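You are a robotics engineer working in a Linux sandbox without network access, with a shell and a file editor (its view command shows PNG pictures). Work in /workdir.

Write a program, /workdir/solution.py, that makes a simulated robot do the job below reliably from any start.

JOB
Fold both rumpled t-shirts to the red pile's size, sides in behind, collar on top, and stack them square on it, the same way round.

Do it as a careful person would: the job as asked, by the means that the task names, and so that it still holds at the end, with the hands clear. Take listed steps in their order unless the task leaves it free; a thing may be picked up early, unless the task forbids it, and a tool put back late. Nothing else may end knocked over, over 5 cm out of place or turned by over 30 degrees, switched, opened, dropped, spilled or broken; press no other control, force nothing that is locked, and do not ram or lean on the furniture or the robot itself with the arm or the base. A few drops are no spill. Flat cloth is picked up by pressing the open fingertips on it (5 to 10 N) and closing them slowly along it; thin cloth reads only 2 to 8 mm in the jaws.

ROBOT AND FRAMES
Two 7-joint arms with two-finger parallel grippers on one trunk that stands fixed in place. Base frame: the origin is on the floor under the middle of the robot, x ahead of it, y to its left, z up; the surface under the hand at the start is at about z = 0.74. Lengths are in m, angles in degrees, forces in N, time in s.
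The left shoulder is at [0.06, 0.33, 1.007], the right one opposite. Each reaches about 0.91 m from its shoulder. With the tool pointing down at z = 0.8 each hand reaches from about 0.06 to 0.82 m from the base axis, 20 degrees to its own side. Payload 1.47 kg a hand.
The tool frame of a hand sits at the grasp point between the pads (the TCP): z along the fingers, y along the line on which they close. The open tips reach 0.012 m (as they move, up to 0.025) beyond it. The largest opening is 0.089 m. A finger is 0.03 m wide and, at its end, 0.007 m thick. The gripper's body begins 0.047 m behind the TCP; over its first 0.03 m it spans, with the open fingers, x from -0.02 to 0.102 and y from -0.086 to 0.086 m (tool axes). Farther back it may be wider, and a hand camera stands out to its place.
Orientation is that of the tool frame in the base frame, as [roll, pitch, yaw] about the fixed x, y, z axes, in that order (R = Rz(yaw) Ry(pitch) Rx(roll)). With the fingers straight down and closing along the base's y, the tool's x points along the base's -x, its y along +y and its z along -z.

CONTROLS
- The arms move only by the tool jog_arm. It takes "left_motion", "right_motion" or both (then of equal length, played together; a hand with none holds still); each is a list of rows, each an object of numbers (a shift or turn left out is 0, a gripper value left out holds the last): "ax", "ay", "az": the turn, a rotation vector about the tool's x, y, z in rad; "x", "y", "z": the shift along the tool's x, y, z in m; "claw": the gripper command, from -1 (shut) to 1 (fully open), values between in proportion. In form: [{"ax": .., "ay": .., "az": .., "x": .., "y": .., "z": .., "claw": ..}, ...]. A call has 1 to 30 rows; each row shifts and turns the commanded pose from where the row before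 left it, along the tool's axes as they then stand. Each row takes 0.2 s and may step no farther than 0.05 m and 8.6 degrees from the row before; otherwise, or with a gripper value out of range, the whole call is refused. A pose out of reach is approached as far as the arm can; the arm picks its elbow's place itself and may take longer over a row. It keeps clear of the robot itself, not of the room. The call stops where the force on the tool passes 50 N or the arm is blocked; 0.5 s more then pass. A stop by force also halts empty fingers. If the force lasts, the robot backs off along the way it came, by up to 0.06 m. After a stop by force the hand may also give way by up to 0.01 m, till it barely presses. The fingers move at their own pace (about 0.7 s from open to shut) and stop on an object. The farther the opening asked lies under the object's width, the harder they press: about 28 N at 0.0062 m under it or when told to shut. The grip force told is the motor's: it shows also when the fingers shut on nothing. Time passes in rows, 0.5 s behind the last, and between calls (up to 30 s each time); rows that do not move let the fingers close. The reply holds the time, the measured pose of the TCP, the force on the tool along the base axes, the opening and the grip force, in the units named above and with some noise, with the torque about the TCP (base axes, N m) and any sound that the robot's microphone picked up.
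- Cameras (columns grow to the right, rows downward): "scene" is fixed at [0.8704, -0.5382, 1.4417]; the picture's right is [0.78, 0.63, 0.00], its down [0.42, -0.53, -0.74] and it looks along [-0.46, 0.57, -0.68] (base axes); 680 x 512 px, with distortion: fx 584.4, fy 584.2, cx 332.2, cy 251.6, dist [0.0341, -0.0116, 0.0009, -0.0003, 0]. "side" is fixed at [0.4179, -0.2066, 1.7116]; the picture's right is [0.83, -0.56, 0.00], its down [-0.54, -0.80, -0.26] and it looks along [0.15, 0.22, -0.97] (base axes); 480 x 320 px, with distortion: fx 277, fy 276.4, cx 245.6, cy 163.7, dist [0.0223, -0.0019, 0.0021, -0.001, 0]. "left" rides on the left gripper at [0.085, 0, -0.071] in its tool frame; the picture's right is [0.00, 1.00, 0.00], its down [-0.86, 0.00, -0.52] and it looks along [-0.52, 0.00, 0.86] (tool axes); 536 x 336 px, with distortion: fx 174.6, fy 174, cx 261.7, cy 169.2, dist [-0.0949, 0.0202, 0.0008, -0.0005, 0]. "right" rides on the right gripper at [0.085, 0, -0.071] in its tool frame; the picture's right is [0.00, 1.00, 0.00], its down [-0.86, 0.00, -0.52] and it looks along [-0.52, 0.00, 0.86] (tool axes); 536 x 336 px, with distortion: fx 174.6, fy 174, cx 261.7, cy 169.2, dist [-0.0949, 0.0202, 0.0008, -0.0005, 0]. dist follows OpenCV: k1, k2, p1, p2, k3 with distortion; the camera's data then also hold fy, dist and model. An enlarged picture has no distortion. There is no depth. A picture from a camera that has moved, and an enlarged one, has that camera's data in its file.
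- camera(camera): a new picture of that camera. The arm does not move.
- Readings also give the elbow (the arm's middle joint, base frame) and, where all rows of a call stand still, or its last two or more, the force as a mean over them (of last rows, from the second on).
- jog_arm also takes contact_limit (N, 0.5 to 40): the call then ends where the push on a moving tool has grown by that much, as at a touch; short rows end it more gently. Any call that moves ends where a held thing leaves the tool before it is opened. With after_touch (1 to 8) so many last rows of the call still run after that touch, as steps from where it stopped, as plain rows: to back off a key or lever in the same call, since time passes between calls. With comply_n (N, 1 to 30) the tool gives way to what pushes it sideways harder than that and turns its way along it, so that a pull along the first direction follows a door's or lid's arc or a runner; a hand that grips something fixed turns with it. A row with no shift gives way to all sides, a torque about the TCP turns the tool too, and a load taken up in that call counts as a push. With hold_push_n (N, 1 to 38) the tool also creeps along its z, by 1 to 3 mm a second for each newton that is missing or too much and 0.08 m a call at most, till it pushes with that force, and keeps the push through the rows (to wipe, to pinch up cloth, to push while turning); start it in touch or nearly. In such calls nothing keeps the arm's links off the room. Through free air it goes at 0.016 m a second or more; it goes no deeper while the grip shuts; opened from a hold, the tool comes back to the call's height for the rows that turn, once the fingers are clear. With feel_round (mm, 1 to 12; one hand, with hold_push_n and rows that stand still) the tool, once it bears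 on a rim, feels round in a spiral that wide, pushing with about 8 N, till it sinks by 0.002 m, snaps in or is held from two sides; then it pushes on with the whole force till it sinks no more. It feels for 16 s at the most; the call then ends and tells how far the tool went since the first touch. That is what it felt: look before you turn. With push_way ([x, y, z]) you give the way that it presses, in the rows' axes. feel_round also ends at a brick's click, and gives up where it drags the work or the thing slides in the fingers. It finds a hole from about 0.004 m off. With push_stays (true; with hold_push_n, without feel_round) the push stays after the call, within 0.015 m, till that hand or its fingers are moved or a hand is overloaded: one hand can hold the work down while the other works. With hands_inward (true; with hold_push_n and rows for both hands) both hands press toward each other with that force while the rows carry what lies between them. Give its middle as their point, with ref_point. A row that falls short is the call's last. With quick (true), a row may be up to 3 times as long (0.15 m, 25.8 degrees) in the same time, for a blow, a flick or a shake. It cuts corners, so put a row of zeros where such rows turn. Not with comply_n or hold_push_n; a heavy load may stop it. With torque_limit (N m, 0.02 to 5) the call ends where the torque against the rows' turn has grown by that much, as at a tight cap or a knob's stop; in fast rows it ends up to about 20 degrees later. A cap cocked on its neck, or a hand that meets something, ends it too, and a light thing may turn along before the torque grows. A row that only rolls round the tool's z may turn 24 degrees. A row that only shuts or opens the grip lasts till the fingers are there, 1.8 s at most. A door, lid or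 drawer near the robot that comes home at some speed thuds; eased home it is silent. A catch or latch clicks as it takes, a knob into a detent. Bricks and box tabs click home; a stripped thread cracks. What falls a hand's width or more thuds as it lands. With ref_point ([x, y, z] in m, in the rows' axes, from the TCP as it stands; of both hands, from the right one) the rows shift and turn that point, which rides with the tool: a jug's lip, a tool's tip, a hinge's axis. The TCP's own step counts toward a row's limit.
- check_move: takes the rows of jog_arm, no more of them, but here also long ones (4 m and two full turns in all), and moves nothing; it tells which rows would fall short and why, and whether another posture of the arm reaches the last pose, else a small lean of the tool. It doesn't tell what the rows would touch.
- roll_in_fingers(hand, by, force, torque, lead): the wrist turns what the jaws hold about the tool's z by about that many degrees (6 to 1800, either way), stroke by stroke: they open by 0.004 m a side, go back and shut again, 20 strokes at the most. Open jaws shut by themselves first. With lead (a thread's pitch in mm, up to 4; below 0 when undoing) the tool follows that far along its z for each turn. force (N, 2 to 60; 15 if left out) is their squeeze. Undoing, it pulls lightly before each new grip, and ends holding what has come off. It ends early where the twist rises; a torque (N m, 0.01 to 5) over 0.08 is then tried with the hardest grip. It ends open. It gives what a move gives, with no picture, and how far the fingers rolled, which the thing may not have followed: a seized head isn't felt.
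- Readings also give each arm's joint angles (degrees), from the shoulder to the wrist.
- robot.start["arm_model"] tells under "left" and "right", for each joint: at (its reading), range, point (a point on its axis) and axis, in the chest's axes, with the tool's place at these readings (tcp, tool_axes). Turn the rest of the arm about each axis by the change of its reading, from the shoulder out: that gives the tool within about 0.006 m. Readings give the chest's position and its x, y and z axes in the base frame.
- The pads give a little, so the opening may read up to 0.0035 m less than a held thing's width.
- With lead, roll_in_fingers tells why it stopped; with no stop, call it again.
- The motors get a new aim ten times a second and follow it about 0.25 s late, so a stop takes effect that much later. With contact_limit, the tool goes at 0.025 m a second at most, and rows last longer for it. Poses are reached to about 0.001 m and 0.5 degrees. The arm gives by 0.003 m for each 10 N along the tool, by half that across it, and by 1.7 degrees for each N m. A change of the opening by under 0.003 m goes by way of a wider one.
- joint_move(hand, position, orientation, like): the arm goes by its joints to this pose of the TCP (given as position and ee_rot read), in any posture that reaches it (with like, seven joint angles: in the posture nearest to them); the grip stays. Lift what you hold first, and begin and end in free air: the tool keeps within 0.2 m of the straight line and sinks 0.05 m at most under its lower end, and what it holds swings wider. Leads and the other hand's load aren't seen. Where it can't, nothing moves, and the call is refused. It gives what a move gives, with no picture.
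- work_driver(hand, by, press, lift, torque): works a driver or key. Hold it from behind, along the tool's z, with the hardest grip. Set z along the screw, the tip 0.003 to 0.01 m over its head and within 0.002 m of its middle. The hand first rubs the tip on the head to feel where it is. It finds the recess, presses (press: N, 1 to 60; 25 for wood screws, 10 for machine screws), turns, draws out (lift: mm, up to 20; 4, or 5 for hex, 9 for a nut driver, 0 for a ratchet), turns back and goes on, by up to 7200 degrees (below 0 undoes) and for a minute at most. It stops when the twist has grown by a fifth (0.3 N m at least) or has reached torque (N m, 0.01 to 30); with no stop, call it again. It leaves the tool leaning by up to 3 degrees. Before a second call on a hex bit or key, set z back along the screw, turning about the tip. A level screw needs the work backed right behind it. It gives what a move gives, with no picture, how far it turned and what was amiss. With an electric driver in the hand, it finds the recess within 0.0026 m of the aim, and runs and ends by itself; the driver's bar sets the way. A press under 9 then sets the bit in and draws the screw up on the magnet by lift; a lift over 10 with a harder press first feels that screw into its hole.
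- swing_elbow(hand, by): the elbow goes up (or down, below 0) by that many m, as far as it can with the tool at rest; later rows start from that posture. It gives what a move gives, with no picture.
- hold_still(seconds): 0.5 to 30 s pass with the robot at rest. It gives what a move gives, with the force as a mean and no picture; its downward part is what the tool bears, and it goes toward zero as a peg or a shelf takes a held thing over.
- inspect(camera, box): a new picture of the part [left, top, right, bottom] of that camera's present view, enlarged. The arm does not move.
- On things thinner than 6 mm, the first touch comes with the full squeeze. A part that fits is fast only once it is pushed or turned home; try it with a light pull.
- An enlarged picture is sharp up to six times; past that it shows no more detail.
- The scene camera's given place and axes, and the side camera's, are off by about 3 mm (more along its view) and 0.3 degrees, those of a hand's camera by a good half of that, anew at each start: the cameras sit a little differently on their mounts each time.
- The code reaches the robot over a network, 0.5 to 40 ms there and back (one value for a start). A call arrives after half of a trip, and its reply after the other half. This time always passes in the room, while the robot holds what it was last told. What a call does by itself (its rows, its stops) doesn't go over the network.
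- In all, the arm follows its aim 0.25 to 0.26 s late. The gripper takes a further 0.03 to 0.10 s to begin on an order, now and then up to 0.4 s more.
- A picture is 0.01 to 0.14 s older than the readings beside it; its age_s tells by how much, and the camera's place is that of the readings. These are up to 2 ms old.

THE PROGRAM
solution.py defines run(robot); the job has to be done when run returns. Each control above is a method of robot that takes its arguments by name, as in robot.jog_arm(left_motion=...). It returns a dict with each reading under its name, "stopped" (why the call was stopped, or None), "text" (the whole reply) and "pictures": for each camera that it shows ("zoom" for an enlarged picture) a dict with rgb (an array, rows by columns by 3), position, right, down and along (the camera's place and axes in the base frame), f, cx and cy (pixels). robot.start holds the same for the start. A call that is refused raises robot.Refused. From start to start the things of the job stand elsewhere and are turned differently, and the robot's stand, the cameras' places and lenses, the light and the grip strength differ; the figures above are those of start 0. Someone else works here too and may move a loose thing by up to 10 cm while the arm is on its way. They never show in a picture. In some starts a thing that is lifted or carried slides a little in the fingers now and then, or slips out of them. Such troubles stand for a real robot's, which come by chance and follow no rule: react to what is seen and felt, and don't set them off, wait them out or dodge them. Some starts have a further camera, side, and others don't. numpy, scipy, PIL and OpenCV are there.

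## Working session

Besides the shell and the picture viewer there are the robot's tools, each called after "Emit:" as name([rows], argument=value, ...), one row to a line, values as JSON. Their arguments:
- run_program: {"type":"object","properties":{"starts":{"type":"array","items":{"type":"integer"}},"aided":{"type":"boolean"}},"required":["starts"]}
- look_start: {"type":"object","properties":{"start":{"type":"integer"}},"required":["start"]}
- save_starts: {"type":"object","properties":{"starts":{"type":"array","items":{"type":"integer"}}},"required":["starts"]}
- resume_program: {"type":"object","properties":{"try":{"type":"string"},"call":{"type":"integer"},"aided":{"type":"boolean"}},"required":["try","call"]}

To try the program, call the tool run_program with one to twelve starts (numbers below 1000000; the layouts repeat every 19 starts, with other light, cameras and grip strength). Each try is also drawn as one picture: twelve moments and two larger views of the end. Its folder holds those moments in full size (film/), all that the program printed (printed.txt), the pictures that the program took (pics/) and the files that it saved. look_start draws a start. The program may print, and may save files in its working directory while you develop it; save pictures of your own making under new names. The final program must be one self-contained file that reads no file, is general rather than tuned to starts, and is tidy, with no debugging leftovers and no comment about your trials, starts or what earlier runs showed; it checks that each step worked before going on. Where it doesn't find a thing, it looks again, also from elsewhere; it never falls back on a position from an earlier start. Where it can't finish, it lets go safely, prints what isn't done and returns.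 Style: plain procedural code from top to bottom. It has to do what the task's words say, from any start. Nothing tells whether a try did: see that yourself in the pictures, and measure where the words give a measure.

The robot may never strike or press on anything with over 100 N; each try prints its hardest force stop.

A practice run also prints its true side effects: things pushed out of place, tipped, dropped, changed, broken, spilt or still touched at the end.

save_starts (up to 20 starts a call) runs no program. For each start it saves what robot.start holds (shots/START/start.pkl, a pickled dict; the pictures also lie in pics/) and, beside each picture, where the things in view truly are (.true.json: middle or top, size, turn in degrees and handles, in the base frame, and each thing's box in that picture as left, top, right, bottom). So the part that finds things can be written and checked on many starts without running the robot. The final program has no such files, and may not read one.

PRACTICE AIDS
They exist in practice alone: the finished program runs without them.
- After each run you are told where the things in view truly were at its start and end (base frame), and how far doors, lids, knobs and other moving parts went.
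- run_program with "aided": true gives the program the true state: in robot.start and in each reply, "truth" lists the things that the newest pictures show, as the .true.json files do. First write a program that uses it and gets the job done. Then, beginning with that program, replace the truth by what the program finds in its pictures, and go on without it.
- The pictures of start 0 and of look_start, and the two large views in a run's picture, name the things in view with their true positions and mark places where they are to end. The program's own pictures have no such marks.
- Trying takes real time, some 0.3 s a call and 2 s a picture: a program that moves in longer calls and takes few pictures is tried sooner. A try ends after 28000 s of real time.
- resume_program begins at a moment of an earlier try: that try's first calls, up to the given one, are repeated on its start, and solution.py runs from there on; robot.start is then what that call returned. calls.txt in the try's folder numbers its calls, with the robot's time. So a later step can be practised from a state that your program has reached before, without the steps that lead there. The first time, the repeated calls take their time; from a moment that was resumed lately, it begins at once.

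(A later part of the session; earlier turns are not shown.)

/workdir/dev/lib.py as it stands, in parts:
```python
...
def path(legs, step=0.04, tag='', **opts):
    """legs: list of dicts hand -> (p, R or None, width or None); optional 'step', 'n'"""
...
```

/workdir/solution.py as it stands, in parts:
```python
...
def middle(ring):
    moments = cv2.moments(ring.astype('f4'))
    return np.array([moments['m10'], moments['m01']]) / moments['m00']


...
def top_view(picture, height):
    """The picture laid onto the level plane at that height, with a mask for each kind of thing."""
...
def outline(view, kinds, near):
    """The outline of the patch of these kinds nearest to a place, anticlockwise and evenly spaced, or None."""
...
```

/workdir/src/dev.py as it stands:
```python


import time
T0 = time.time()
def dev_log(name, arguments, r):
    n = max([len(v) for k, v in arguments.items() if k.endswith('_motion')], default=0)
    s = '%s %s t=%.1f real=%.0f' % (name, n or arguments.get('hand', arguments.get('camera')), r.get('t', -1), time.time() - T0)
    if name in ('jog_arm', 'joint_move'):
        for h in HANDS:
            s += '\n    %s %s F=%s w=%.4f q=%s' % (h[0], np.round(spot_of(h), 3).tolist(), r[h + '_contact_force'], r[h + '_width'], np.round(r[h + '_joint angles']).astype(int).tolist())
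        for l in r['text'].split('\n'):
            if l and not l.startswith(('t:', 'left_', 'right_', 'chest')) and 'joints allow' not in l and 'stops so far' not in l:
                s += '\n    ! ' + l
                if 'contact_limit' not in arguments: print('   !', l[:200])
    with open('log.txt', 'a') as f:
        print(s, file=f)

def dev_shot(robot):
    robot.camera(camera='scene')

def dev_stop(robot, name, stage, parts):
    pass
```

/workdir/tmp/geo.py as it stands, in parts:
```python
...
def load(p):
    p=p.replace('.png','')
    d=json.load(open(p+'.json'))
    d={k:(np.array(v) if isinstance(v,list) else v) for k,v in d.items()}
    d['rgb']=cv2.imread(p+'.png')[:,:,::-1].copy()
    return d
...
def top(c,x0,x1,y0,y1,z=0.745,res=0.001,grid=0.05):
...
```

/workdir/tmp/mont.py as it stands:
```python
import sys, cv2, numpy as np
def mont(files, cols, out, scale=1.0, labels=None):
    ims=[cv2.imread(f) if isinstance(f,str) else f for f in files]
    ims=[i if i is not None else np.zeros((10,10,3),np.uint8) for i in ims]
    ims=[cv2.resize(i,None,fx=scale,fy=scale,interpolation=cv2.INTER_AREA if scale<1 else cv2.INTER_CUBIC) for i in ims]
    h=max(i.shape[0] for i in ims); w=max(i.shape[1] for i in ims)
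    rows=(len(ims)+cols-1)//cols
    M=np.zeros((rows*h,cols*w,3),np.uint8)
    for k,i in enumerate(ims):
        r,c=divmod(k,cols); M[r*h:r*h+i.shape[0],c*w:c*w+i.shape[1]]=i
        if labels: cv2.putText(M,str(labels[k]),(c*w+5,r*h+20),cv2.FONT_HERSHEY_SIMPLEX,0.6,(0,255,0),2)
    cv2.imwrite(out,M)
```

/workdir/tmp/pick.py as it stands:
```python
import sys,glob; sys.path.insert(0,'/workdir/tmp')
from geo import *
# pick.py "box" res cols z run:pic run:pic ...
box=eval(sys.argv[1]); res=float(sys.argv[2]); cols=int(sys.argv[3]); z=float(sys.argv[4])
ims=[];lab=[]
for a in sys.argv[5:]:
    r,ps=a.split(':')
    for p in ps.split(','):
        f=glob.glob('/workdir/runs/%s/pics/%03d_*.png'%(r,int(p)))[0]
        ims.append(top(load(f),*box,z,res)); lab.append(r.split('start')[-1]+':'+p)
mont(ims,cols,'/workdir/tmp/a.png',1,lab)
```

View /workdir/runs/026_start251/film.png

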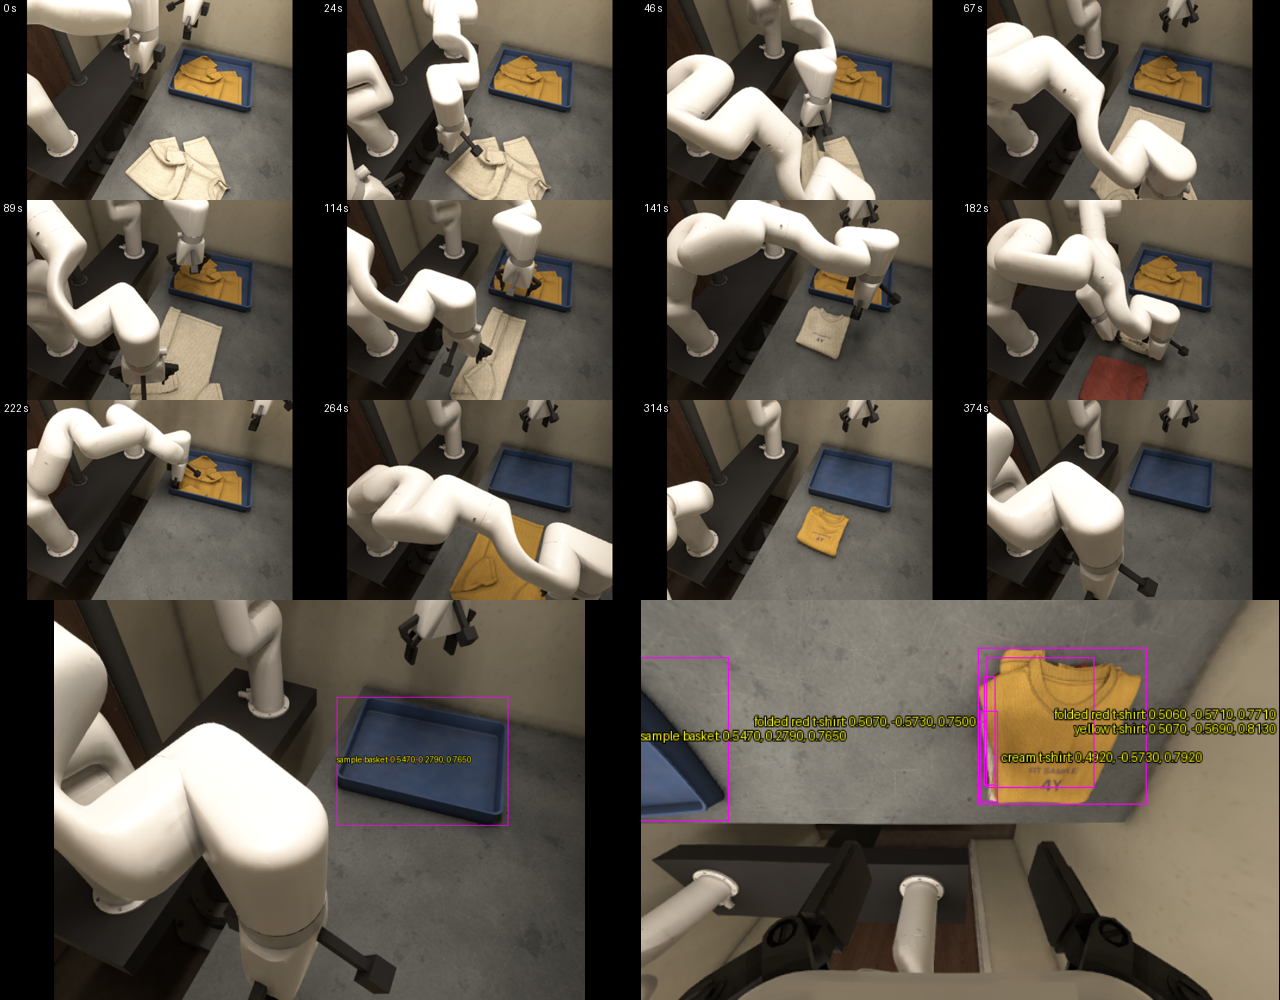

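```bash
cd /workdir && cat > tmp/ends.py <<'EOF'
import sys,glob; sys.path.insert(0,'/workdir/tmp'); sys.path.insert(0,'/workdir')
from geo import *
import solution as S
# ends.py RUNPREFIX cols [k]: k-th last zoom, cropped about the stack
ims=[];lab=[]; k=int(sys.argv[3]) if len(sys.argv)>3 else 1
for r in sorted(glob.glob('/workdir/runs/%s*'%sys.argv[1])):
    fs=sorted(glob.glob(r+'/pics/*zoom.png'))
    if not fs: continue
    p=load(fs[-k]); ring=S.outline(S.top_view(p,0.08),('red','cream','yellow'),(0.5,-0.55))
    if ring is None: continue
    c=S.middle(ring); ims.append(top(p,c[0]-.16,c[0]+.16,c[1]-.16,c[1]+.16,0.82,0.001)); lab.append(r.split('start')[-1])
mont(ims,int(sys.argv[2]),'/workdir/tmp/a.png',1,lab)
EOF
cat tmp/geo.py | head -40; python3 tmp/ends.py 026 4
```

```text
import json, cv2, numpy as np, sys
sys.path.insert(0,'/workdir/tmp')
from mont import mont
def load(p):
    p=p.replace('.png','')
    d=json.load(open(p+'.json'))
    d={k:(np.array(v) if isinstance(v,list) else v) for k,v in d.items()}
    d['rgb']=cv2.imread(p+'.png')[:,:,::-1].copy()
    return d
def project(c,P):
    D=P-c['position']
    z=D@c['along']; x=D@c['right']/z; y=D@c['down']/z
    bad=(z<0.01)|(x*x+y*y>4.5)
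    if 'dist' in c:
        k1,k2,p1,p2,k3=c['dist']; r2=x*x+y*y; g=1+k1*r2+k2*r2*r2+k3*r2**3
        x,y=x*g+2*p1*x*y+p2*(r2+2*x*x), y*g+p1*(r2+2*y*y)+2*p2*x*y
    u=c['f']*x+c['cx']; v=c.get('fy',c['f'])*y+c['cy']
    return np.where(bad,-1,u),np.where(bad,-1,v)
def top(c,x0,x1,y0,y1,z=0.745,res=0.001,grid=0.05):
    # picture up = +x, picture left = +y (the robot's view)
    xs=np.arange(x1,x0,-res); ys=np.arange(y1,y0,-res)
    X,Y=np.meshgrid(xs,ys,indexing='ij')
    u,v=project(c,np.stack([X,Y,np.full_like(X,z)],-1))
    im=cv2.remap(c['rgb'][:,:,::-1].copy(),u.astype('f4'),v.astype('f4'),cv2.INTER_CUBIC)
    if grid:
        o=im.copy()
        for x in np.arange(np.ceil(x0/grid)*grid,x1,grid):
            r=int(round((x1-x)/res)); cv2.line(o,(0,r),(im.shape[1],r),(255,255,0),1)
        for y in np.arange(np.ceil(y0/grid)*grid,y1,grid):
            q=int(round((y1-y)/res)); cv2.line(o,(q,0),(q,im.shape[0]),(255,255,0),1)
        im=cv2.addWeighted(o,0.25,im,0.75,0)
        for x in np.arange(np.ceil(x0/grid)*grid,x1,grid):
            r=int(round((x1-x)/res)); cv2.putText(im,'%.2f'%x,(0,r),cv2.FONT_HERSHEY_SIMPLEX,0.35,(0,255,255),1)
        for y in np.arange(np.ceil(y0/grid)*grid,y1,grid):
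            q=int(round((y1-y)/res)); cv2.putText(im,'%.2f'%y,(q-12,10),cv2.FONT_HERSHEY_SIMPLEX,0.35,(0,255,255),1)
    return im
```

View /workdir/tmp/a.png

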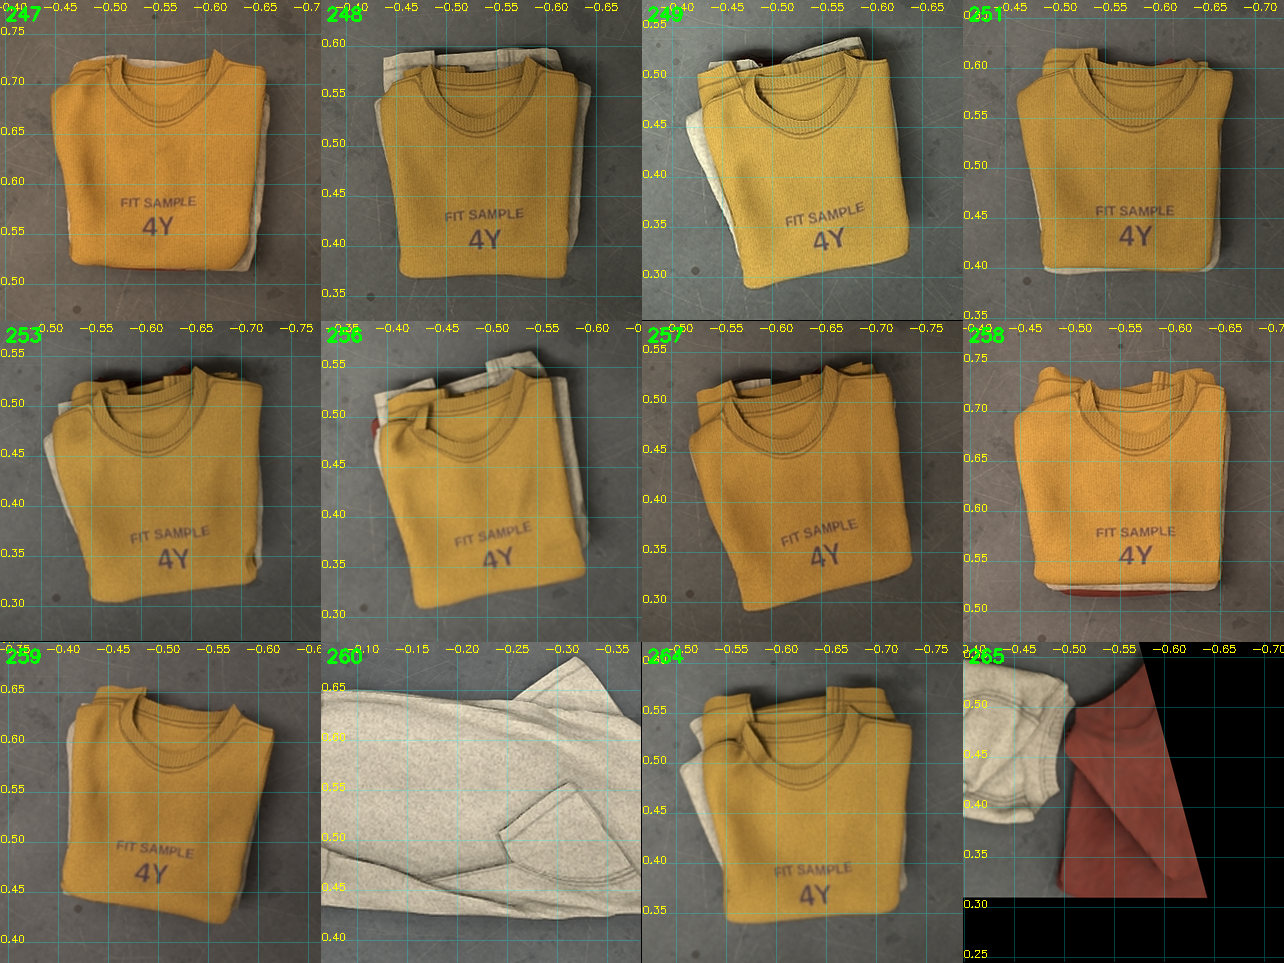

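```bash
cd /workdir && ls runs/026_start265/pics | grep zoom.png | tr '\n' ' '; ls runs/026_start260/pics | grep zoom.png | tr '\n' ' '; grep -v "^camera\|^inspect" runs/026_start265/log.txt | sed -n '/t=1[12][0-9]\./,$p' | cut -c1-150 | head -70
```

```text
011_zoom.png 015_zoom.png 022_zoom.png 051_zoom.png 071_zoom.png 087_zoom.png 105_zoom.png 124_zoom.png 141_zoom.png 158_zoom.png 008_zoom.png 013_zoom.png 020_zoom.png 048_zoom.png 068_zoom.png 088_zoom.png 108_zoom.png 127_zoom.png 143_zoom.png jog_arm 3 t=115.3 real=1084
    l [0.662, -0.071, 0.01, -89.505, -0.046, -6.201] F=[0.3, -0.5, 0.1] w=0.0030 q=[31, 65, 3, 49, 3, 63, -59]
    r [0.729, -0.353, 0.009, -89.4, 0.102, -0.199] F=[-0.2, 0.1, -0.2] w=0.0026 q=[0, 52, -2, 71, 2, 57, 86]
jog_arm 18 t=122.0 real=1181
    l [0.506, -0.077, 0.183, -89.7, 0.098, 0.301] F=[-1.0, 0.5, 0.0] w=0.0887 q=[46, 27, -4, 83, 2, 70, -48]
    r [0.446, -0.358, 0.187, -89.6, 0.101, -0.099] F=[-0.4, 0.4, 0.5] w=0.0885 q=[101, 39, -116, 133, 37, 71, 55]
joint_move left t=124.3 real=1184
    l [0.501, 0.279, 0.29, -44.9, -0.283, -0.0] F=[0.8, 0.4, 0.3] w=0.0887 q=[7, -7, -1, 110, 0, 77, -38]
    r [0.446, -0.358, 0.187, -89.6, 0.101, -0.099] F=[-0.9, 0.8, 0.4] w=0.0885 q=[101, 39, -116, 133, 37, 71, 55]
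joint_move right t=127.3 real=1186
    l [0.501, 0.279, 0.29, -44.9, -0.283, -0.0] F=[0.0, -0.6, 0.3] w=0.0887 q=[7, -7, -1, 110, 0, 77, -38]
    r [0.499, -0.247, 0.455, 0.008, 8.6, 0.1] F=[-0.2, -1.0, -1.4] w=0.0885 q=[11, -7, 0, 85, -2, 94, 11]
joint_move right t=129.9 real=1191
    l [0.501, 0.279, 0.29, -44.9, -0.283, -0.0] F=[0.4, -0.7, -0.5] w=0.0887 q=[7, -7, -1, 110, 0, 77, -38]
    r [0.565, -0.469, 0.131, -0.2, 0.2, 0.099] F=[0.2, -0.1, -0.6] w=0.0885 q=[7, 16, -24, 111, 8, 55, -21]
joint_move left t=132.9 real=1195
    l [0.433, -0.46, 0.1, -60.4, 23.759, -41.823] F=[0.7, 0.1, 0.2] w=0.0887 q=[52, 68, 23, 52, -54, 19, 36]
    r [0.565, -0.469, 0.131, -0.2, 0.2, 0.099] F=[1.2, -0.4, 0.4] w=0.0885 q=[7, 16, -24, 111, 8, 55, -21]
jog_arm 6 t=134.8 real=1214
    l [0.432, -0.462, 0.006, -60.446, 24.351, -43.096] F=[-0.7, 0.9, 7.7] w=0.0406 q=[56, 82, 17, 42, -55, 12, 40]
    r [0.564, -0.473, 0.003, -0.5, -0.001, -0.1] F=[-0.9, 0.4, 4.8] w=0.0400 q=[3, 29, -20, 116, 15, 38, -26]
jog_arm 3 t=142.0 real=1364
    l [0.431, -0.462, 0.011, -60.6, 24.054, -42.689] F=[0.1, 0.2, -0.5] w=0.0034 q=[56, 80, 17, 43, -54, 12, 40]
    r [0.564, -0.472, 0.013, -0.499, -0.303, -0.297] F=[0.8, -0.2, -0.1] w=0.0007 q=[4, 28, -20, 116, 14, 39, -25]
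jog_arm 1 t=143.5 real=1389
    l [0.431, -0.462, 0.025, -60.6, 24.054, -42.689] F=[0.0, 0.8, 0.2] w=0.0034 q=[56, 78, 17, 45, -54, 13, 40]
    r [0.563, -0.472, 0.028, -0.499, -0.303, -0.297] F=[0.0, 0.1, 0.3] w=0.0007 q=[4, 26, -21, 115, 13, 41, -24]
jog_arm 1 t=144.3 real=1403
    l [0.431, -0.462, 0.026, -60.6, 24.054, -42.689] F=[-0.5, 0.6, 0.0] w=0.0403 q=[56, 78, 18, 45, -54, 13, 40]
    r [0.563, -0.472, 0.028, -0.499, -0.303, -0.297] F=[-0.6, 0.2, 0.3] w=0.0397 q=[4, 26, -21, 115, 13, 41, -24]
jog_arm 5 t=146.8 real=1417
    l [0.433, -0.465, 0.201, -60.445, 24.055, -42.574] F=[-0.5, 0.4, 0.6] w=0.0403 q=[52, 62, 29, 49, -49, 28, 29]
    r [0.563, -0.472, 0.197, -0.499, -0.403, -0.297] F=[0.0, 0.2, -0.6] w=0.0397 q=[6, 11, -24, 105, 5, 65, -18]
jog_arm 8 t=149.8 real=1420
    l [0.428, -0.168, 0.2, -60.5, 24.129, -42.647] F=[0.2, -0.3, 0.7] w=0.0888 q=[8, 13, 37, 128, -55, -9, 37]
    r [0.562, -0.473, 0.202, -0.6, -0.301, -0.097] F=[-0.3, 0.3, 0.7] w=0.0890 q=[6, 11, -24, 104, 5, 66, -19]
joint_move left t=152.2 real=1424
    l [0.501, 0.281, 0.29, -44.8, 0.07, 0.212] F=[0.0, 0.3, -0.4] w=0.0888 q=[7, -7, -1, 110, 0, 77, -38]
    r [0.562, -0.473, 0.202, -0.5, -0.301, -0.097] F=[-0.6, -0.5, 0.5] w=0.0890 q=[6, 11, -24, 104, 5, 66, -19]
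joint_move right t=153.8 real=1426
    l [0.501, 0.28, 0.29, -44.9, -0.071, 0.212] F=[0.4, 0.4, 0.8] w=0.0888 q=[8, -7, -1, 110, 0, 77, -38]
    r [0.5, -0.147, 0.455, 0.1, 8.6, 0.015] F=[-0.1, 0.6, 0.1] w=0.0890 q=[29, -1, -4, 78, -4, 96, 24]
joint_move right t=155.0 real=1429
    l [0.501, 0.28, 0.29, -44.9, -0.071, 0.212] F=[0.5, 0.4, 0.2] w=0.0888 q=[8, -7, -1, 110, 0, 77, -38]
    r [0.5, -0.27, 0.455, -0.2, 7.2, -0.025] F=[0.9, 0.4, 0.6] w=0.0890 q=[8, -7, 1, 84, -1, 96, 8]
joint_move right t=156.9 real=1435
    l [0.501, 0.28, 0.29, -44.9, -0.071, 0.212] F=[0.5, -0.9, -0.3] w=0.0888 q=[8, -7, -1, 110, 0, 77, -38]
    r [0.552, -0.485, 0.13, -3.3, -0.088, 0.205] F=[-0.1, 0.0, 0.3] w=0.0890 q=[-38, 14, 21, 113, -6, 54, -10]
joint_move left t=159.2 real=1438
    l [0.419, -0.463, 0.1, -58.43, 24.347, -39.03] F=[-0.1, 0.3, 0.9] w=0.0888 q=[58, 66, 16, 52, -44, 21, 36]
    r [0.552, -0.485, 0.13, -3.3, 0.006, 0.1] F=[-0.4, -0.4, 0.3] w=0.0890 q=[-38, 14, 21, 113, -6, 54, -10]
jog_arm 6 t=161.2 real=1458
    l [0.42, -0.469, 0.006, -58.215, 25.048, -41.419] F=[0.6, 2.3, 5.6] w=0.0410 q=[61, 81, 10, 41, -45, 13, 40]
    r [0.554, -0.487, 0.004, -3.4, 0.106, 0.094] F=[0.4, 1.1, 1.5] w=0.0396 q=[-34, 28, 17, 117, -13, 37, -6]
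jog_arm 1 t=161.9 real=1477
    l [0.42, -0.469, 0.006, -58.17, 25.144, -41.359] F=[1.4, 1.2, 5.4] w=0.0410 q=[61, 81, 10, 41, -45, 13, 40]
    r [0.554, -0.487, 0.003, -3.4, 0.212, 0.188] F=[-0.8, -0.5, 5.3] w=0.0400 q=[-34, 28, 17, 117, -13, 37, -6]
jog_arm 3 t=169.0 real=1640
    l [0.421, -0.468, 0.014, -58.345, 24.549, -41.256] F=[-0.7, 0.0, 0.1] w=0.0031 q=[60, 80, 11, 42, -45, 13, 39]
    r [0.554, -0.486, 0.013, -3.3, -0.1, 0.006] F=[-0.2, -0.2, -0.2] w=0.0003 q=[-34, 26, 17, 117, -12, 38, -6]
jog_arm 1 t=170.5 real=1668
    l [0.419, -0.467, 0.028, -58.301, 24.645, -41.197] F=[0.9, 0.7, 0.3] w=0.0031 q=[60, 76, 11, 46, -45, 13, 39]
    r [0.553, -0.487, 0.027, -3.3, -0.1, 0.006] F=[0.0, 0.3, 0.1] w=0.0003 q=[-34, 25, 18, 117, -11, 40, -6]
jog_arm 1 t=171.8 real=1693
    l [0.422, -0.469, 0.029, -58.345, 24.549, -41.256] F=[-0.3, -0.1, -0.5] w=0.0402 q=[60, 77, 12, 44, -44, 14, 38]
    r [0.554, -0.487, 0.027, -3.3, -0.1, 0.006] F=[-0.2, -0.8, -0.2] w=0.0396 q=[-34, 25, 18, 117, -11, 40, -6]
jog_arm 5 t=173.5 real=1706
    l [0.418, -0.468, 0.199, -58.345, 24.549, -41.256] F=[-0.1, -0.1, 0.9] w=0.0402 q=[57, 59, 19, 51, -39, 27, 30]
    r [0.553, -0.485, 0.2, -3.3, -0.1, 0.006] F=[-0.2, -0.1, -0.3] w=0.0396 q=[-36, 10, 19, 106, -4, 65, -12]
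jog_arm 8 t=175.6 real=1708
```

```bash
cd /workdir && python3 tmp/pick.py "(0.28,0.80,-0.72,0.12)" 0.002 3 0.748 026_start265:51,71,87,105,124,158 && cp tmp/a.png tmp/b.png && python3 tmp/pick.py "(0.25,0.83,-0.55,0.12)" 0.002 4 0.746 026_start260:20,48,68,88,108,127,143; python3 - <<'EOF'
import re,glob
for r in sorted(glob.glob('/workdir/runs/026_*'))[:3]:
    L=[l for l in open(r+'/log.txt') if not l.startswith(' ')]; p=(0,0); out=[]
    for l in L:
        m=re.search(r'(\w+) (\w+) t=([\d.]+) real=(\d+)',l); t,real=float(m[3]),int(m[4])
        if m[1]=='jog_arm' and m[2]=='3': out.append('%.1f/%d'%(t-p[0],real-p[1]))
        p=(t,real)
    print(r[-3:],p,' '.join(out))
EOF
```

```text
Traceback (most recent call last):
  File "<stdin>", line 5, in <module>
TypeError: 'NoneType' object is not subscriptable
```

View /workdir/tmp/b.png

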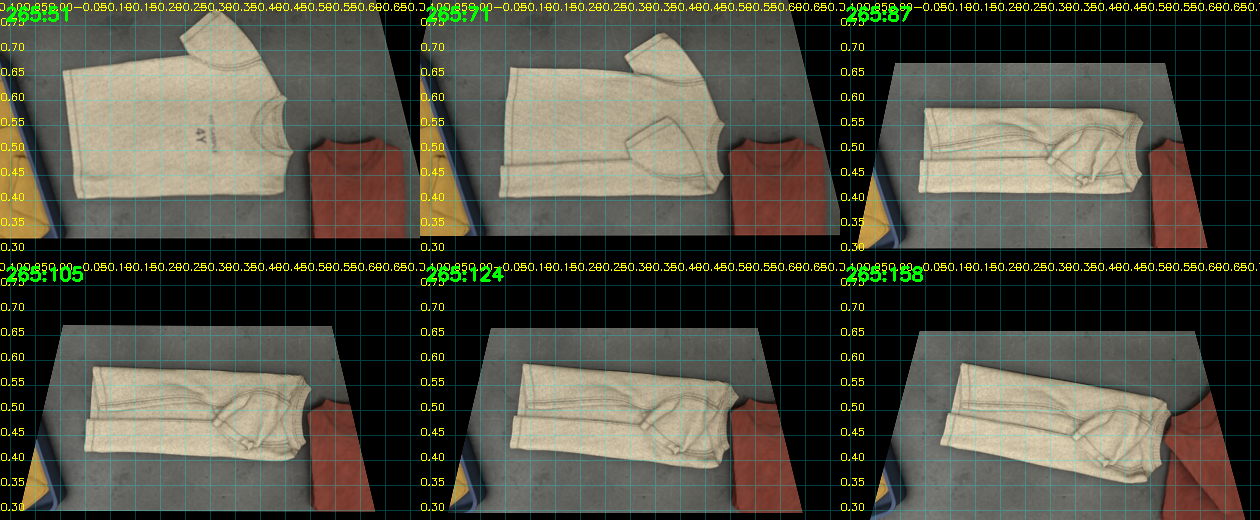

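View /workdir/tmp/a.png

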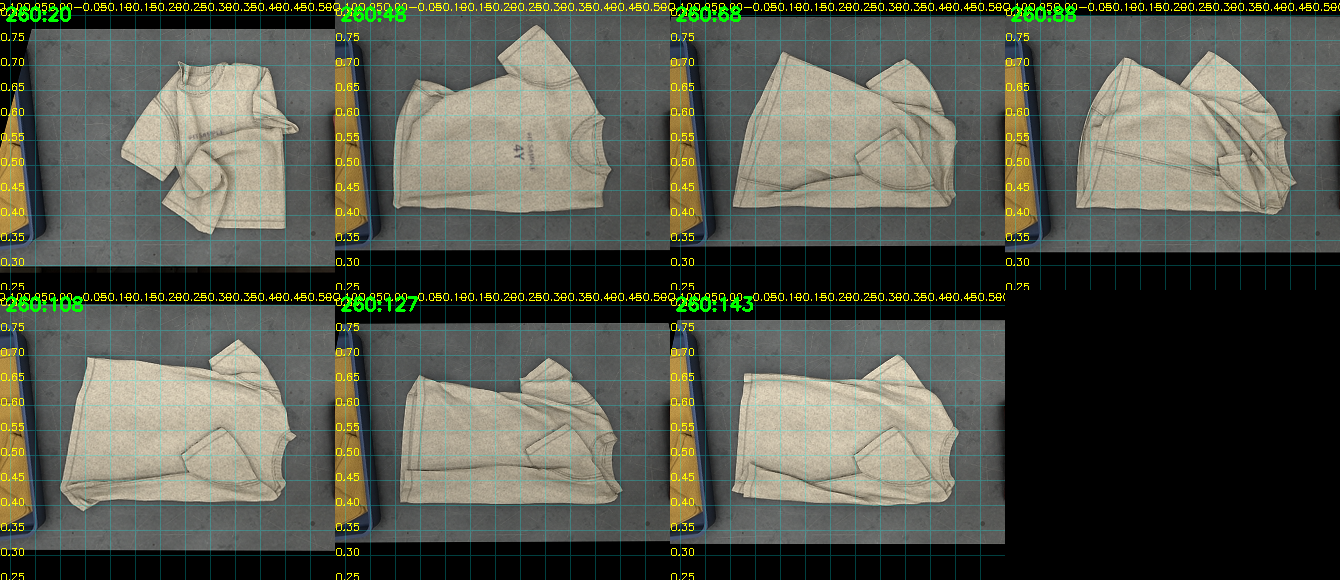

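```bash
cd /workdir && python3 - <<'EOF'
import re,glob
for r in sorted(glob.glob('/workdir/runs/026_*'))[:4]:
    L=[l for l in open(r+'/log.txt') if not l.startswith(' ')]; p=(0,0); out=[]
    for l in L:
        m=re.search(r'(\w+) (\w+) t=([\d.]+) real=(\d+)',l)
        if not m: continue
        t,real=float(m[3]),int(m[4])
        if m[1]=='jog_arm' and m[2]=='3': out.append('%.1f/%d'%(t-p[0],real-p[1]))
        p=(t,real)
    print(r[-3:],p,' '.join(out))
EOF
grep -h "span" runs/026_*/printed.txt | awk '{printf "%s/%s/%s ", $2,$3,$4}'; echo; for r in runs/026_*; do echo -n "${r: -3} "; grep -m1 "laid:" $r/printed.txt | cut -c1-150; done
python3 - <<'EOF'
import sys,glob,cv2; sys.path.insert(0,'/workdir/tmp')
from mont import mont
ims=[];lab=[]
for r in ('260','251','264'):
    fs=sorted(glob.glob('/workdir/runs/026_start%s/pics/*scene.png'%r))
    for f in fs[1:3]: ims.append(cv2.imread(f)[100:,100:]); lab.append(r+':'+f[-13:-10])
mont(ims[0::2]+ims[1::2],3,'/workdir/tmp/a.png',0.75,lab[0::2]+lab[1::2])
EOF
```

```text
247 (469.6, 4430) 7.4/117 6.7/131 7.3/134 6.8/106 6.5/127 1.1/21 2.1/85 4.2/5 4.0/3 2.4/46 6.0/118 6.2/91 6.5/117 4.3/4 4.3/4 4.2/3 1.8/62 5.3/4 4.9/4 5.2/7 1.2/27
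248 (384.8, 4025) 6.4/75 2.9/54 3.0/55 6.8/105 2.1/47 2.1/95 4.2/4 6.9/136 3.0/64 6.4/121 6.9/135 4.9/4 2.5/68 4.8/4
249 (399.6, 4138) 5.9/111 1.8/42 2.3/63 7.0/117 6.4/146 1.7/67 4.1/4 2.9/49 3.1/69 6.6/136 7.1/125 4.0/3 2.1/54 4.9/4 4.9/8
251 (374.1, 4280) 6.7/89 2.1/40 2.8/47 6.1/99 7.0/177 6.2/261 4.1/3 7.0/152 2.3/49 1.5/28 2.2/41 4.8/3 6.3/183 4.9/4
0.379/0.0031/0.0045 0.399/0.0037/0.0035 0.399/0.0052/0.0041 0.375/0.0033/0.0041 0.399/0.0041/0.004 0.401/0.0041/0.0041 0.380/0.0042/0.0035 0.401/0.0036/0.004 0.400/0.0041/0.0034 0.380/0.0033/0.0038 0.405/0.0041/0.0041 0.399/0.004/0.0045 0.379/0.0038/0.0042 0.407/0.0038/0.004 0.402/0.0052/0.0037 0.380/0.0035/0.0042 0.402/0.0045/0.0037 0.400/0.0041/0.0046 0.379/0.004/0.0043 0.404/0.0036/0.0044 0.399/0.0048/0.0037 0.381/0.0034/0.0036 0.403/0.0035/0.0039 0.397/0.0055/0.0038 0.381/0.0038/0.0043 0.399/0.0055/0.0039 0.398/0.0048/0.0037 0.380/0.0037/0.0034 0.402/0.0027/0.0042 0.394/0.0024/0.0046 0.399/0.0028/0.0046 0.397/0.0033/0.0039 0.399/0.0028/0.0042 0.394/0.0036/0.004 0.363/0.005/0.0037 0.398/0.004/0.0039 0.401/0.0037/0.0035 0.378/0.0037/0.0033 0.402/0.0037/0.0037 
247    laid: turn -0.0 length 0.453 width 0.257 near 0.441 hem 0.040 tips [[0.072, 0.0], [0.18, 0.009]] cuff [0.364 0.14 ] print 0.0300 0.0084 neat False
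248    laid: turn -0.0 length 0.451 width 0.266 near 0.423 hem 0.072 tips [[0.071, 0.0], [0.182, 0.006]] cuff [0.368 0.133] print 0.0368 0.0114 neat False
249    laid: turn -0.6 length 0.449 width 0.267 near 0.422 hem 0.070 tips [[0.07, 0.0], [0.181, 0.006]] cuff [0.367 0.134] print 0.0362 0.0132 neat False
251    laid: turn -0.0 length 0.453 width 0.269 near 0.407 hem 0.043 tips [[0.072, 0.0], [0.182, 0.006]] cuff [0.373 0.134] print 0.0340 0.0095 neat False
253    laid: turn -0.8 length 0.454 width 0.266 near 0.421 hem 0.014 tips [[0.076, 0.0], [0.185, 0.006]] cuff [0.375 0.134] print 0.0250 0.0088 neat False
256    laid: turn -0.0 length 0.454 width 0.271 near 0.448 hem 0.118 tips [[0.08, 0.0], [0.19, 0.006]] cuff [0.372 0.147] print 0.0317 0.0090 neat False
257    laid: turn -0.0 length 0.463 width 0.259 near 0.417 hem 0.064 tips [[0.082, 0.0], [0.19, 0.014]] cuff [0.368 0.158] print 0.0226 0.0080 neat False
258    laid: turn -0.0 length 0.448 width 0.267 near 0.431 hem 0.040 tips [[0.067, 0.0], [0.176, 0.005]] cuff [0.365 0.13 ] print 0.0218 0.0071 neat False
259    laid: turn -0.2 length 0.449 width 0.266 near 0.427 hem 0.069 tips [[0.07, 0.0], [0.179, 0.006]] cuff [0.368 0.135] print 0.0272 0.0088 neat False
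260    laid: turn -2.0 length 0.433 width 0.248 near 0.420 hem 0.023 tips [[0.086, 0.0], [0.19, 0.014]] cuff [0.37  0.155] print 0.0328 0.0131 neat False
264    laid: turn -2.4 length 0.460 width 0.261 near 0.414 hem 0.098 tips [[0.083, 0.0], [0.193, 0.013]] cuff [0.375 0.149] print 0.0220 0.0062 neat False
265    laid: turn 1.4 length 0.458 width 0.269 near 0.404 hem -0.018 tips [[0.082, 0.0], [0.19, 0.009]] cuff [0.372 0.147] print 0.0222 0.0063 neat False
```

View /workdir/tmp/a.png

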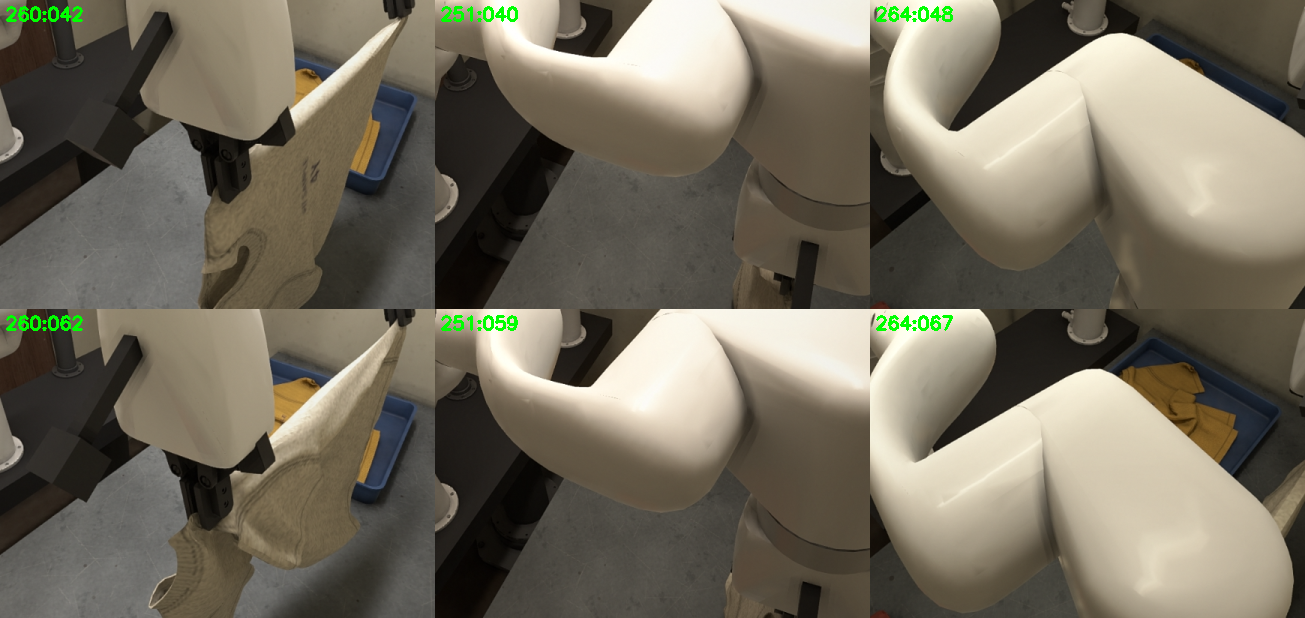

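```bash
cd /workdir && ls shots | tr '\n' ' '; cat shots/0/pics/*scene.true.json | head -c 1500; python3 - <<'EOF'
import json,glob,numpy as np
for k in range(19):
    T={}
    for f in glob.glob('/workdir/shots/%d/pics/*.true.json'%k):
        d=json.load(open(f)); d=d if isinstance(d,list) else d.get('things',d)
        for t in d: T[t['name']]=t
    b=T.get('sample basket')
    if b: print(k,b.get('centre'),b.get('size'),b.get('yaw'))
EOF
```

```text
0 1 10 11 118 12 13 137 14 15 156 16 17 175 18 19 194 2 213 23 3 38 4 42 5 6 61 7 8 80 9 99 {"time_s": 0.0, "things": [{"name": "yellow t-shirt", "centre": [0.612, 0.185, 0.753], "corners": [[0.794, 0.06, 0.747], [0.741, 0.316, 0.747], [0.523, 0.354, 0.75], [0.473, 0.052, 0.753]], "top_z": 0.787, "box": [373, 194, 595, 359]}, {"name": "cream t-shirt", "centre": [0.611, -0.268, 0.751], "corners": [[0.785, -0.208, 0.757], [0.511, -0.145, 0.742], [0.436, -0.388, 0.743], [0.756, -0.385, 0.748]], "top_z": 0.795, "box": [143, 361, 457, 517]}, {"name": "sample basket", "centre": [0.628, 0.205, 0.765], "size": [0.33, 0.39, 0.05], "yaw": -89.0, "tilt": 0, "foot_top_z": [0.74, 0.79], "box": [350, 163, 653, 386]}]}0 [0.628, 0.205, 0.765] [0.33, 0.39, 0.05] -89.0
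1 [0.467, 0.375, 0.765] [0.33, 0.39, 0.05] -87.0
2 [0.48, 0.341, 0.765] [0.33, 0.39, 0.05] -101.0
3 [0.532, 0.274, 0.765] [0.33, 0.39, 0.05] -86.0
4 [0.547, 0.279, 0.765] [0.33, 0.39, 0.05] -85.0
5 [0.57, 0.252, 0.765] [0.33, 0.39, 0.05] -94.0
6 [0.448, 0.198, 0.765] [0.33, 0.39, 0.05] -96.0
7 [0.533, 0.278, 0.765] [0.33, 0.39, 0.05] -87.0
8 [0.462, 0.273, 0.765] [0.33, 0.39, 0.05] -80.0
9 [0.42, 0.345, 0.765] [0.33, 0.39, 0.05] -94.0
10 [0.439, 0.252, 0.765] [0.33, 0.39, 0.05] -80.0
11 [0.62, 0.298, 0.765] [0.33, 0.39, 0.05] -86.0
12 [0.614, 0.334, 0.765] [0.33, 0.39, 0.05] -80.0
13 [0.535, 0.212, 0.765] [0.33, 0.39, 0.05] -84.0
14 [0.56, 0.253, 0.765] [0.33, 0.39, 0.05] -92.0
15 [0.454, 0.227, 0.765] [0.33, 0.39, 0.05] -99.0
16 [0.465, 0.363, 0.765] [0.33, 0.39, 0.05] -81.0
17 [0.46, 0.229, 0.765] [0.33, 0.39, 0.05] -89.0
18 [0.456, 0.203, 0.765] [0.33, 0.39, 0.05] -72.0
```

```bash
cd /workdir && cat > tmp/t8.py <<'EOF'
import sys,glob; sys.path.insert(0,'/workdir/tmp'); sys.path.insert(0,'/workdir')
from geo import *
import solution as S
ims=[];lab=[]
for r in sys.argv[1:]:
    f=sorted(glob.glob('/workdir/runs/026_start%s/pics/*zoom.png'%r))[1]; p=load(f)
    v=S.top_view(p,0.05); ring=S.outline(v,('yellow','basket'),(0.55,0.25)); c=S.middle(ring)
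    b=(c[0]-.26,c[0]+.26,c[1]-.26,c[1]+.26); im=top(p,*b,0.79,0.0016)
    for x,y in ring[::3]: cv2.circle(im,(int((b[3]-y)/.0016),int((b[1]-x)/.0016)),0,(0,0,255),-1)
    ims.append(im); lab.append(r)
mont(ims,4,'/workdir/tmp/a.png',1,lab)
EOF
python3 tmp/t8.py 251 264 260 265; grep area runs/026_start264/printed.txt
```

```text
   area: edge 0.195 hem 0.030 basket 0.064 0.064
   area: edge 0.195 hem 0.030 basket 0.075 0.075
```

View /workdir/tmp/a.png

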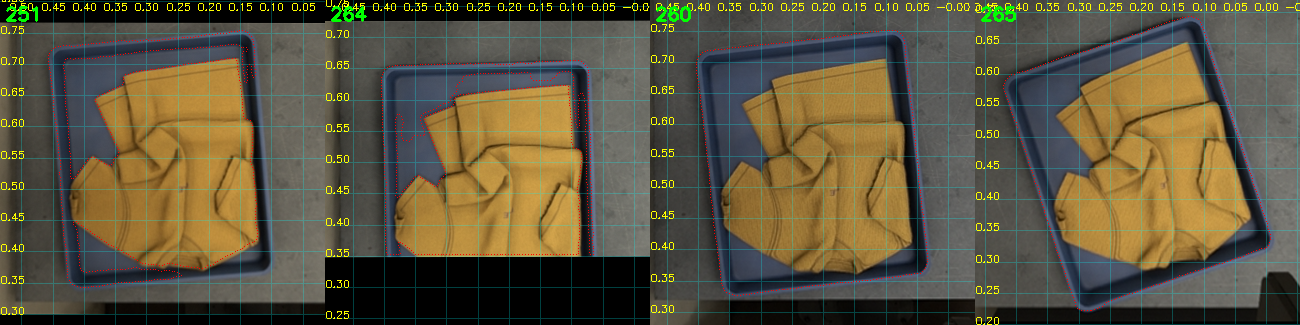

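```bash
cd /workdir && cat > tmp/ba.py <<'EOF'
import sys,glob; sys.path.insert(0,'/workdir/tmp'); sys.path.insert(0,'/workdir')
from geo import *
import solution as S
# ba.py name RUN... : strip, folded on table, on pile
name=sys.argv[1]; A=[];B=[];C=[]
for r in sys.argv[2:]:
    r=glob.glob('/workdir/runs/'+r)[0]; got={}
    for f in sorted(glob.glob(r+'/pics/*zoom.png')):
        p=load(f); v=S.top_view(p,0.012); ring=S.outline(v,(name,),(0.5,-0.2))
        if ring is None: continue
        sz=np.ptp(ring,axis=0); c=S.middle(ring)
        if sz[0]<0.22 and sz[1]>0.4: got['strip']=(p,c)
        elif sz.max()<0.29 and 'strip' in got and c[1]>-0.2 and sz[0]<0.215: got['table']=(p,c)
        elif 'table' in got and sz.max()<0.31 and 'pile' not in got:
            z=0.062 if name=='cream' else 0.082
            got['pile']=(p,S.middle(S.outline(S.top_view(p,z),(name,),(0.5,-0.3))),z)
    def T(p,c,z): return top(p,c[0]-.14,c[0]+.14,c[1]-.14,c[1]+.14,0.74+z,0.0009,0.05)
    if 'strip' in got: p,c=got['strip']; A.append(T(p,c-[0,0.11],0.008))
    if 'table' in got: B.append(np.ascontiguousarray(np.rot90(T(*got['table'],0.016),-1)))
    if 'pile' in got: C.append(T(*got['pile']))
mont(A+B+C,len(B),'/workdir/tmp/a.png',1,['']*99)
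EOF
python3 tmp/ba.py cream 026_start247 026_start249 026_start253 026_start264
```

```text
(no output)
```

View /workdir/tmp/a.png

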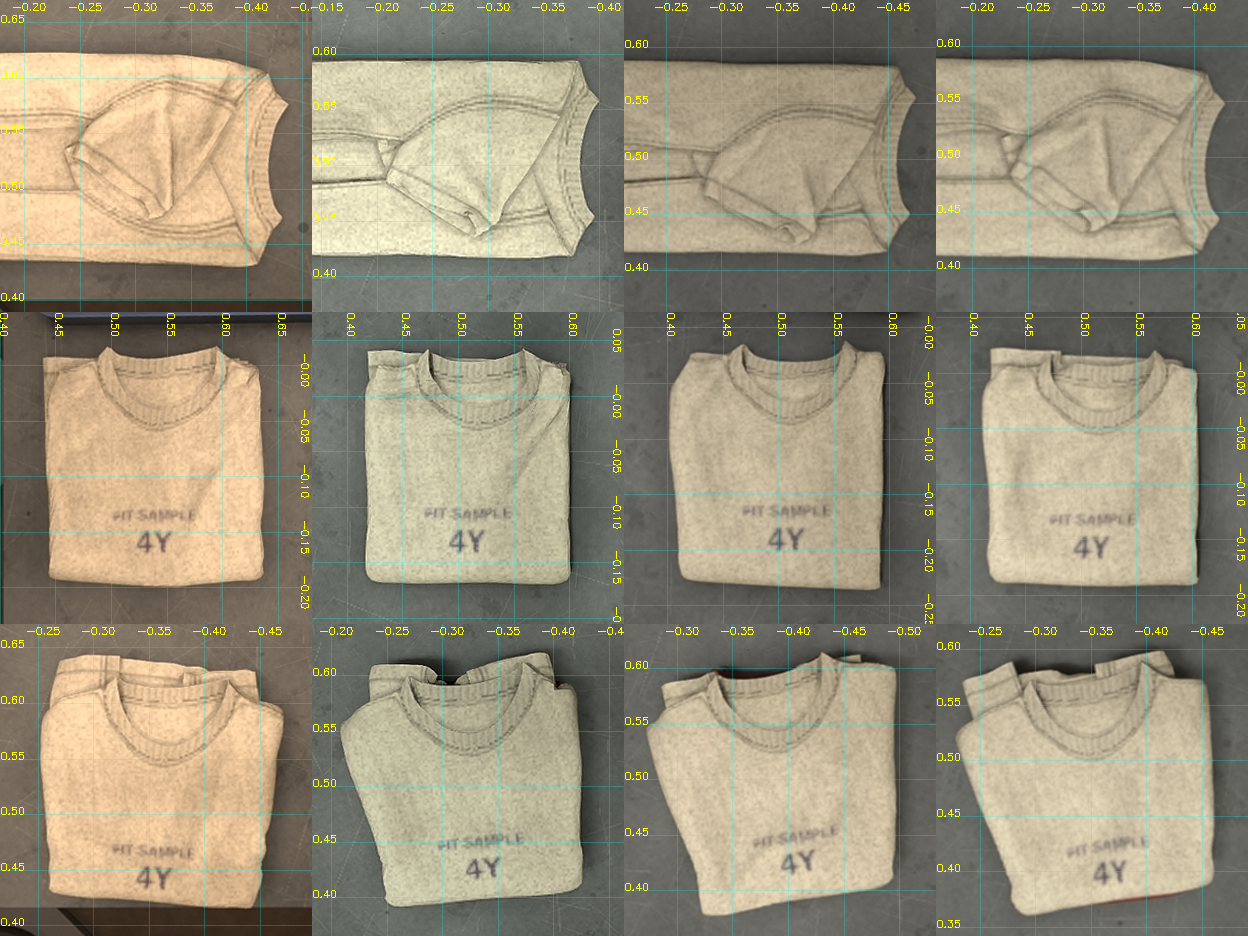

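```bash
cd /workdir && cat >> src/dev.py <<'EOF'

import builtins
def print(*a, file=None):
    if file is not None:
        return builtins.print(*a, file=file)
    with open('notes.txt', 'a') as f:
        builtins.print(*a, file=f)
    if VERBOSE or not str(a[0]).startswith(' '):
        builtins.print(*a)
VERBOSE = False
EOF
grep -n "inspect\|scene" runs/026_start260/calls.txt | head -8 | cut -c1-110; echo; grep -n "inspect" runs/026_start265/calls.txt | head -8| cut -c1-110; echo; grep -n "inspect" runs/026_start249/calls.txt | head -14| cut -c1-110; sed -n 1,60p runs/026_start249/printed.txt | grep -n "size\|pile" | head -8
```

```text
7:7 10.7 s inspect
11:11 15.0 s inspect
17:17 21.1 s inspect
39:39 64.6 s inspect
54:54 98.3 s inspect
69:69 131.9 s inspect
85:85 167.6 s inspect
101:101 198.9 s inspect

9:9 13.7 s inspect
13:13 17.8 s inspect
19:19 24.2 s inspect
42:42 65.8 s inspect
57:57 99.7 s inspect
69:69 127.5 s inspect
84:84 155.2 s inspect
100:100 182.3 s inspect

9:9 14.8 s inspect
15:15 19.8 s inspect
21:21 25.4 s inspect
43:43 69.9 s inspect
58:58 98.7 s inspect
71:71 124.8 s inspect
81:81 147.8 s inspect
84:84 149.9 s inspect
93:93 166.8 s inspect
102:102 179.5 s inspect
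105:105 181.4 s inspect
119:119 205.3 s inspect
128:128 220.9 s inspect
134:134 226.6 s inspect
16:   size cream [0.177 0.443] fill 0.94
19:   size cream [0.185 0.212] fill 0.94
20:   pile [ 0.419 -0.526] 1.8 expected [ 0.419 -0.526]
22:   pile [ 0.466 -0.328] 3.8 expected [ 0.49  -0.333]
24:   pile [ 0.499 -0.327] 5.8 expected [ 0.49  -0.333]
28:   pile [ 0.421 -0.524] 7.8 expected [ 0.419 -0.526]
40:   size yellow [0.174 0.45 ] fill 0.89
43:   size yellow [0.189 0.215] fill 0.88
```

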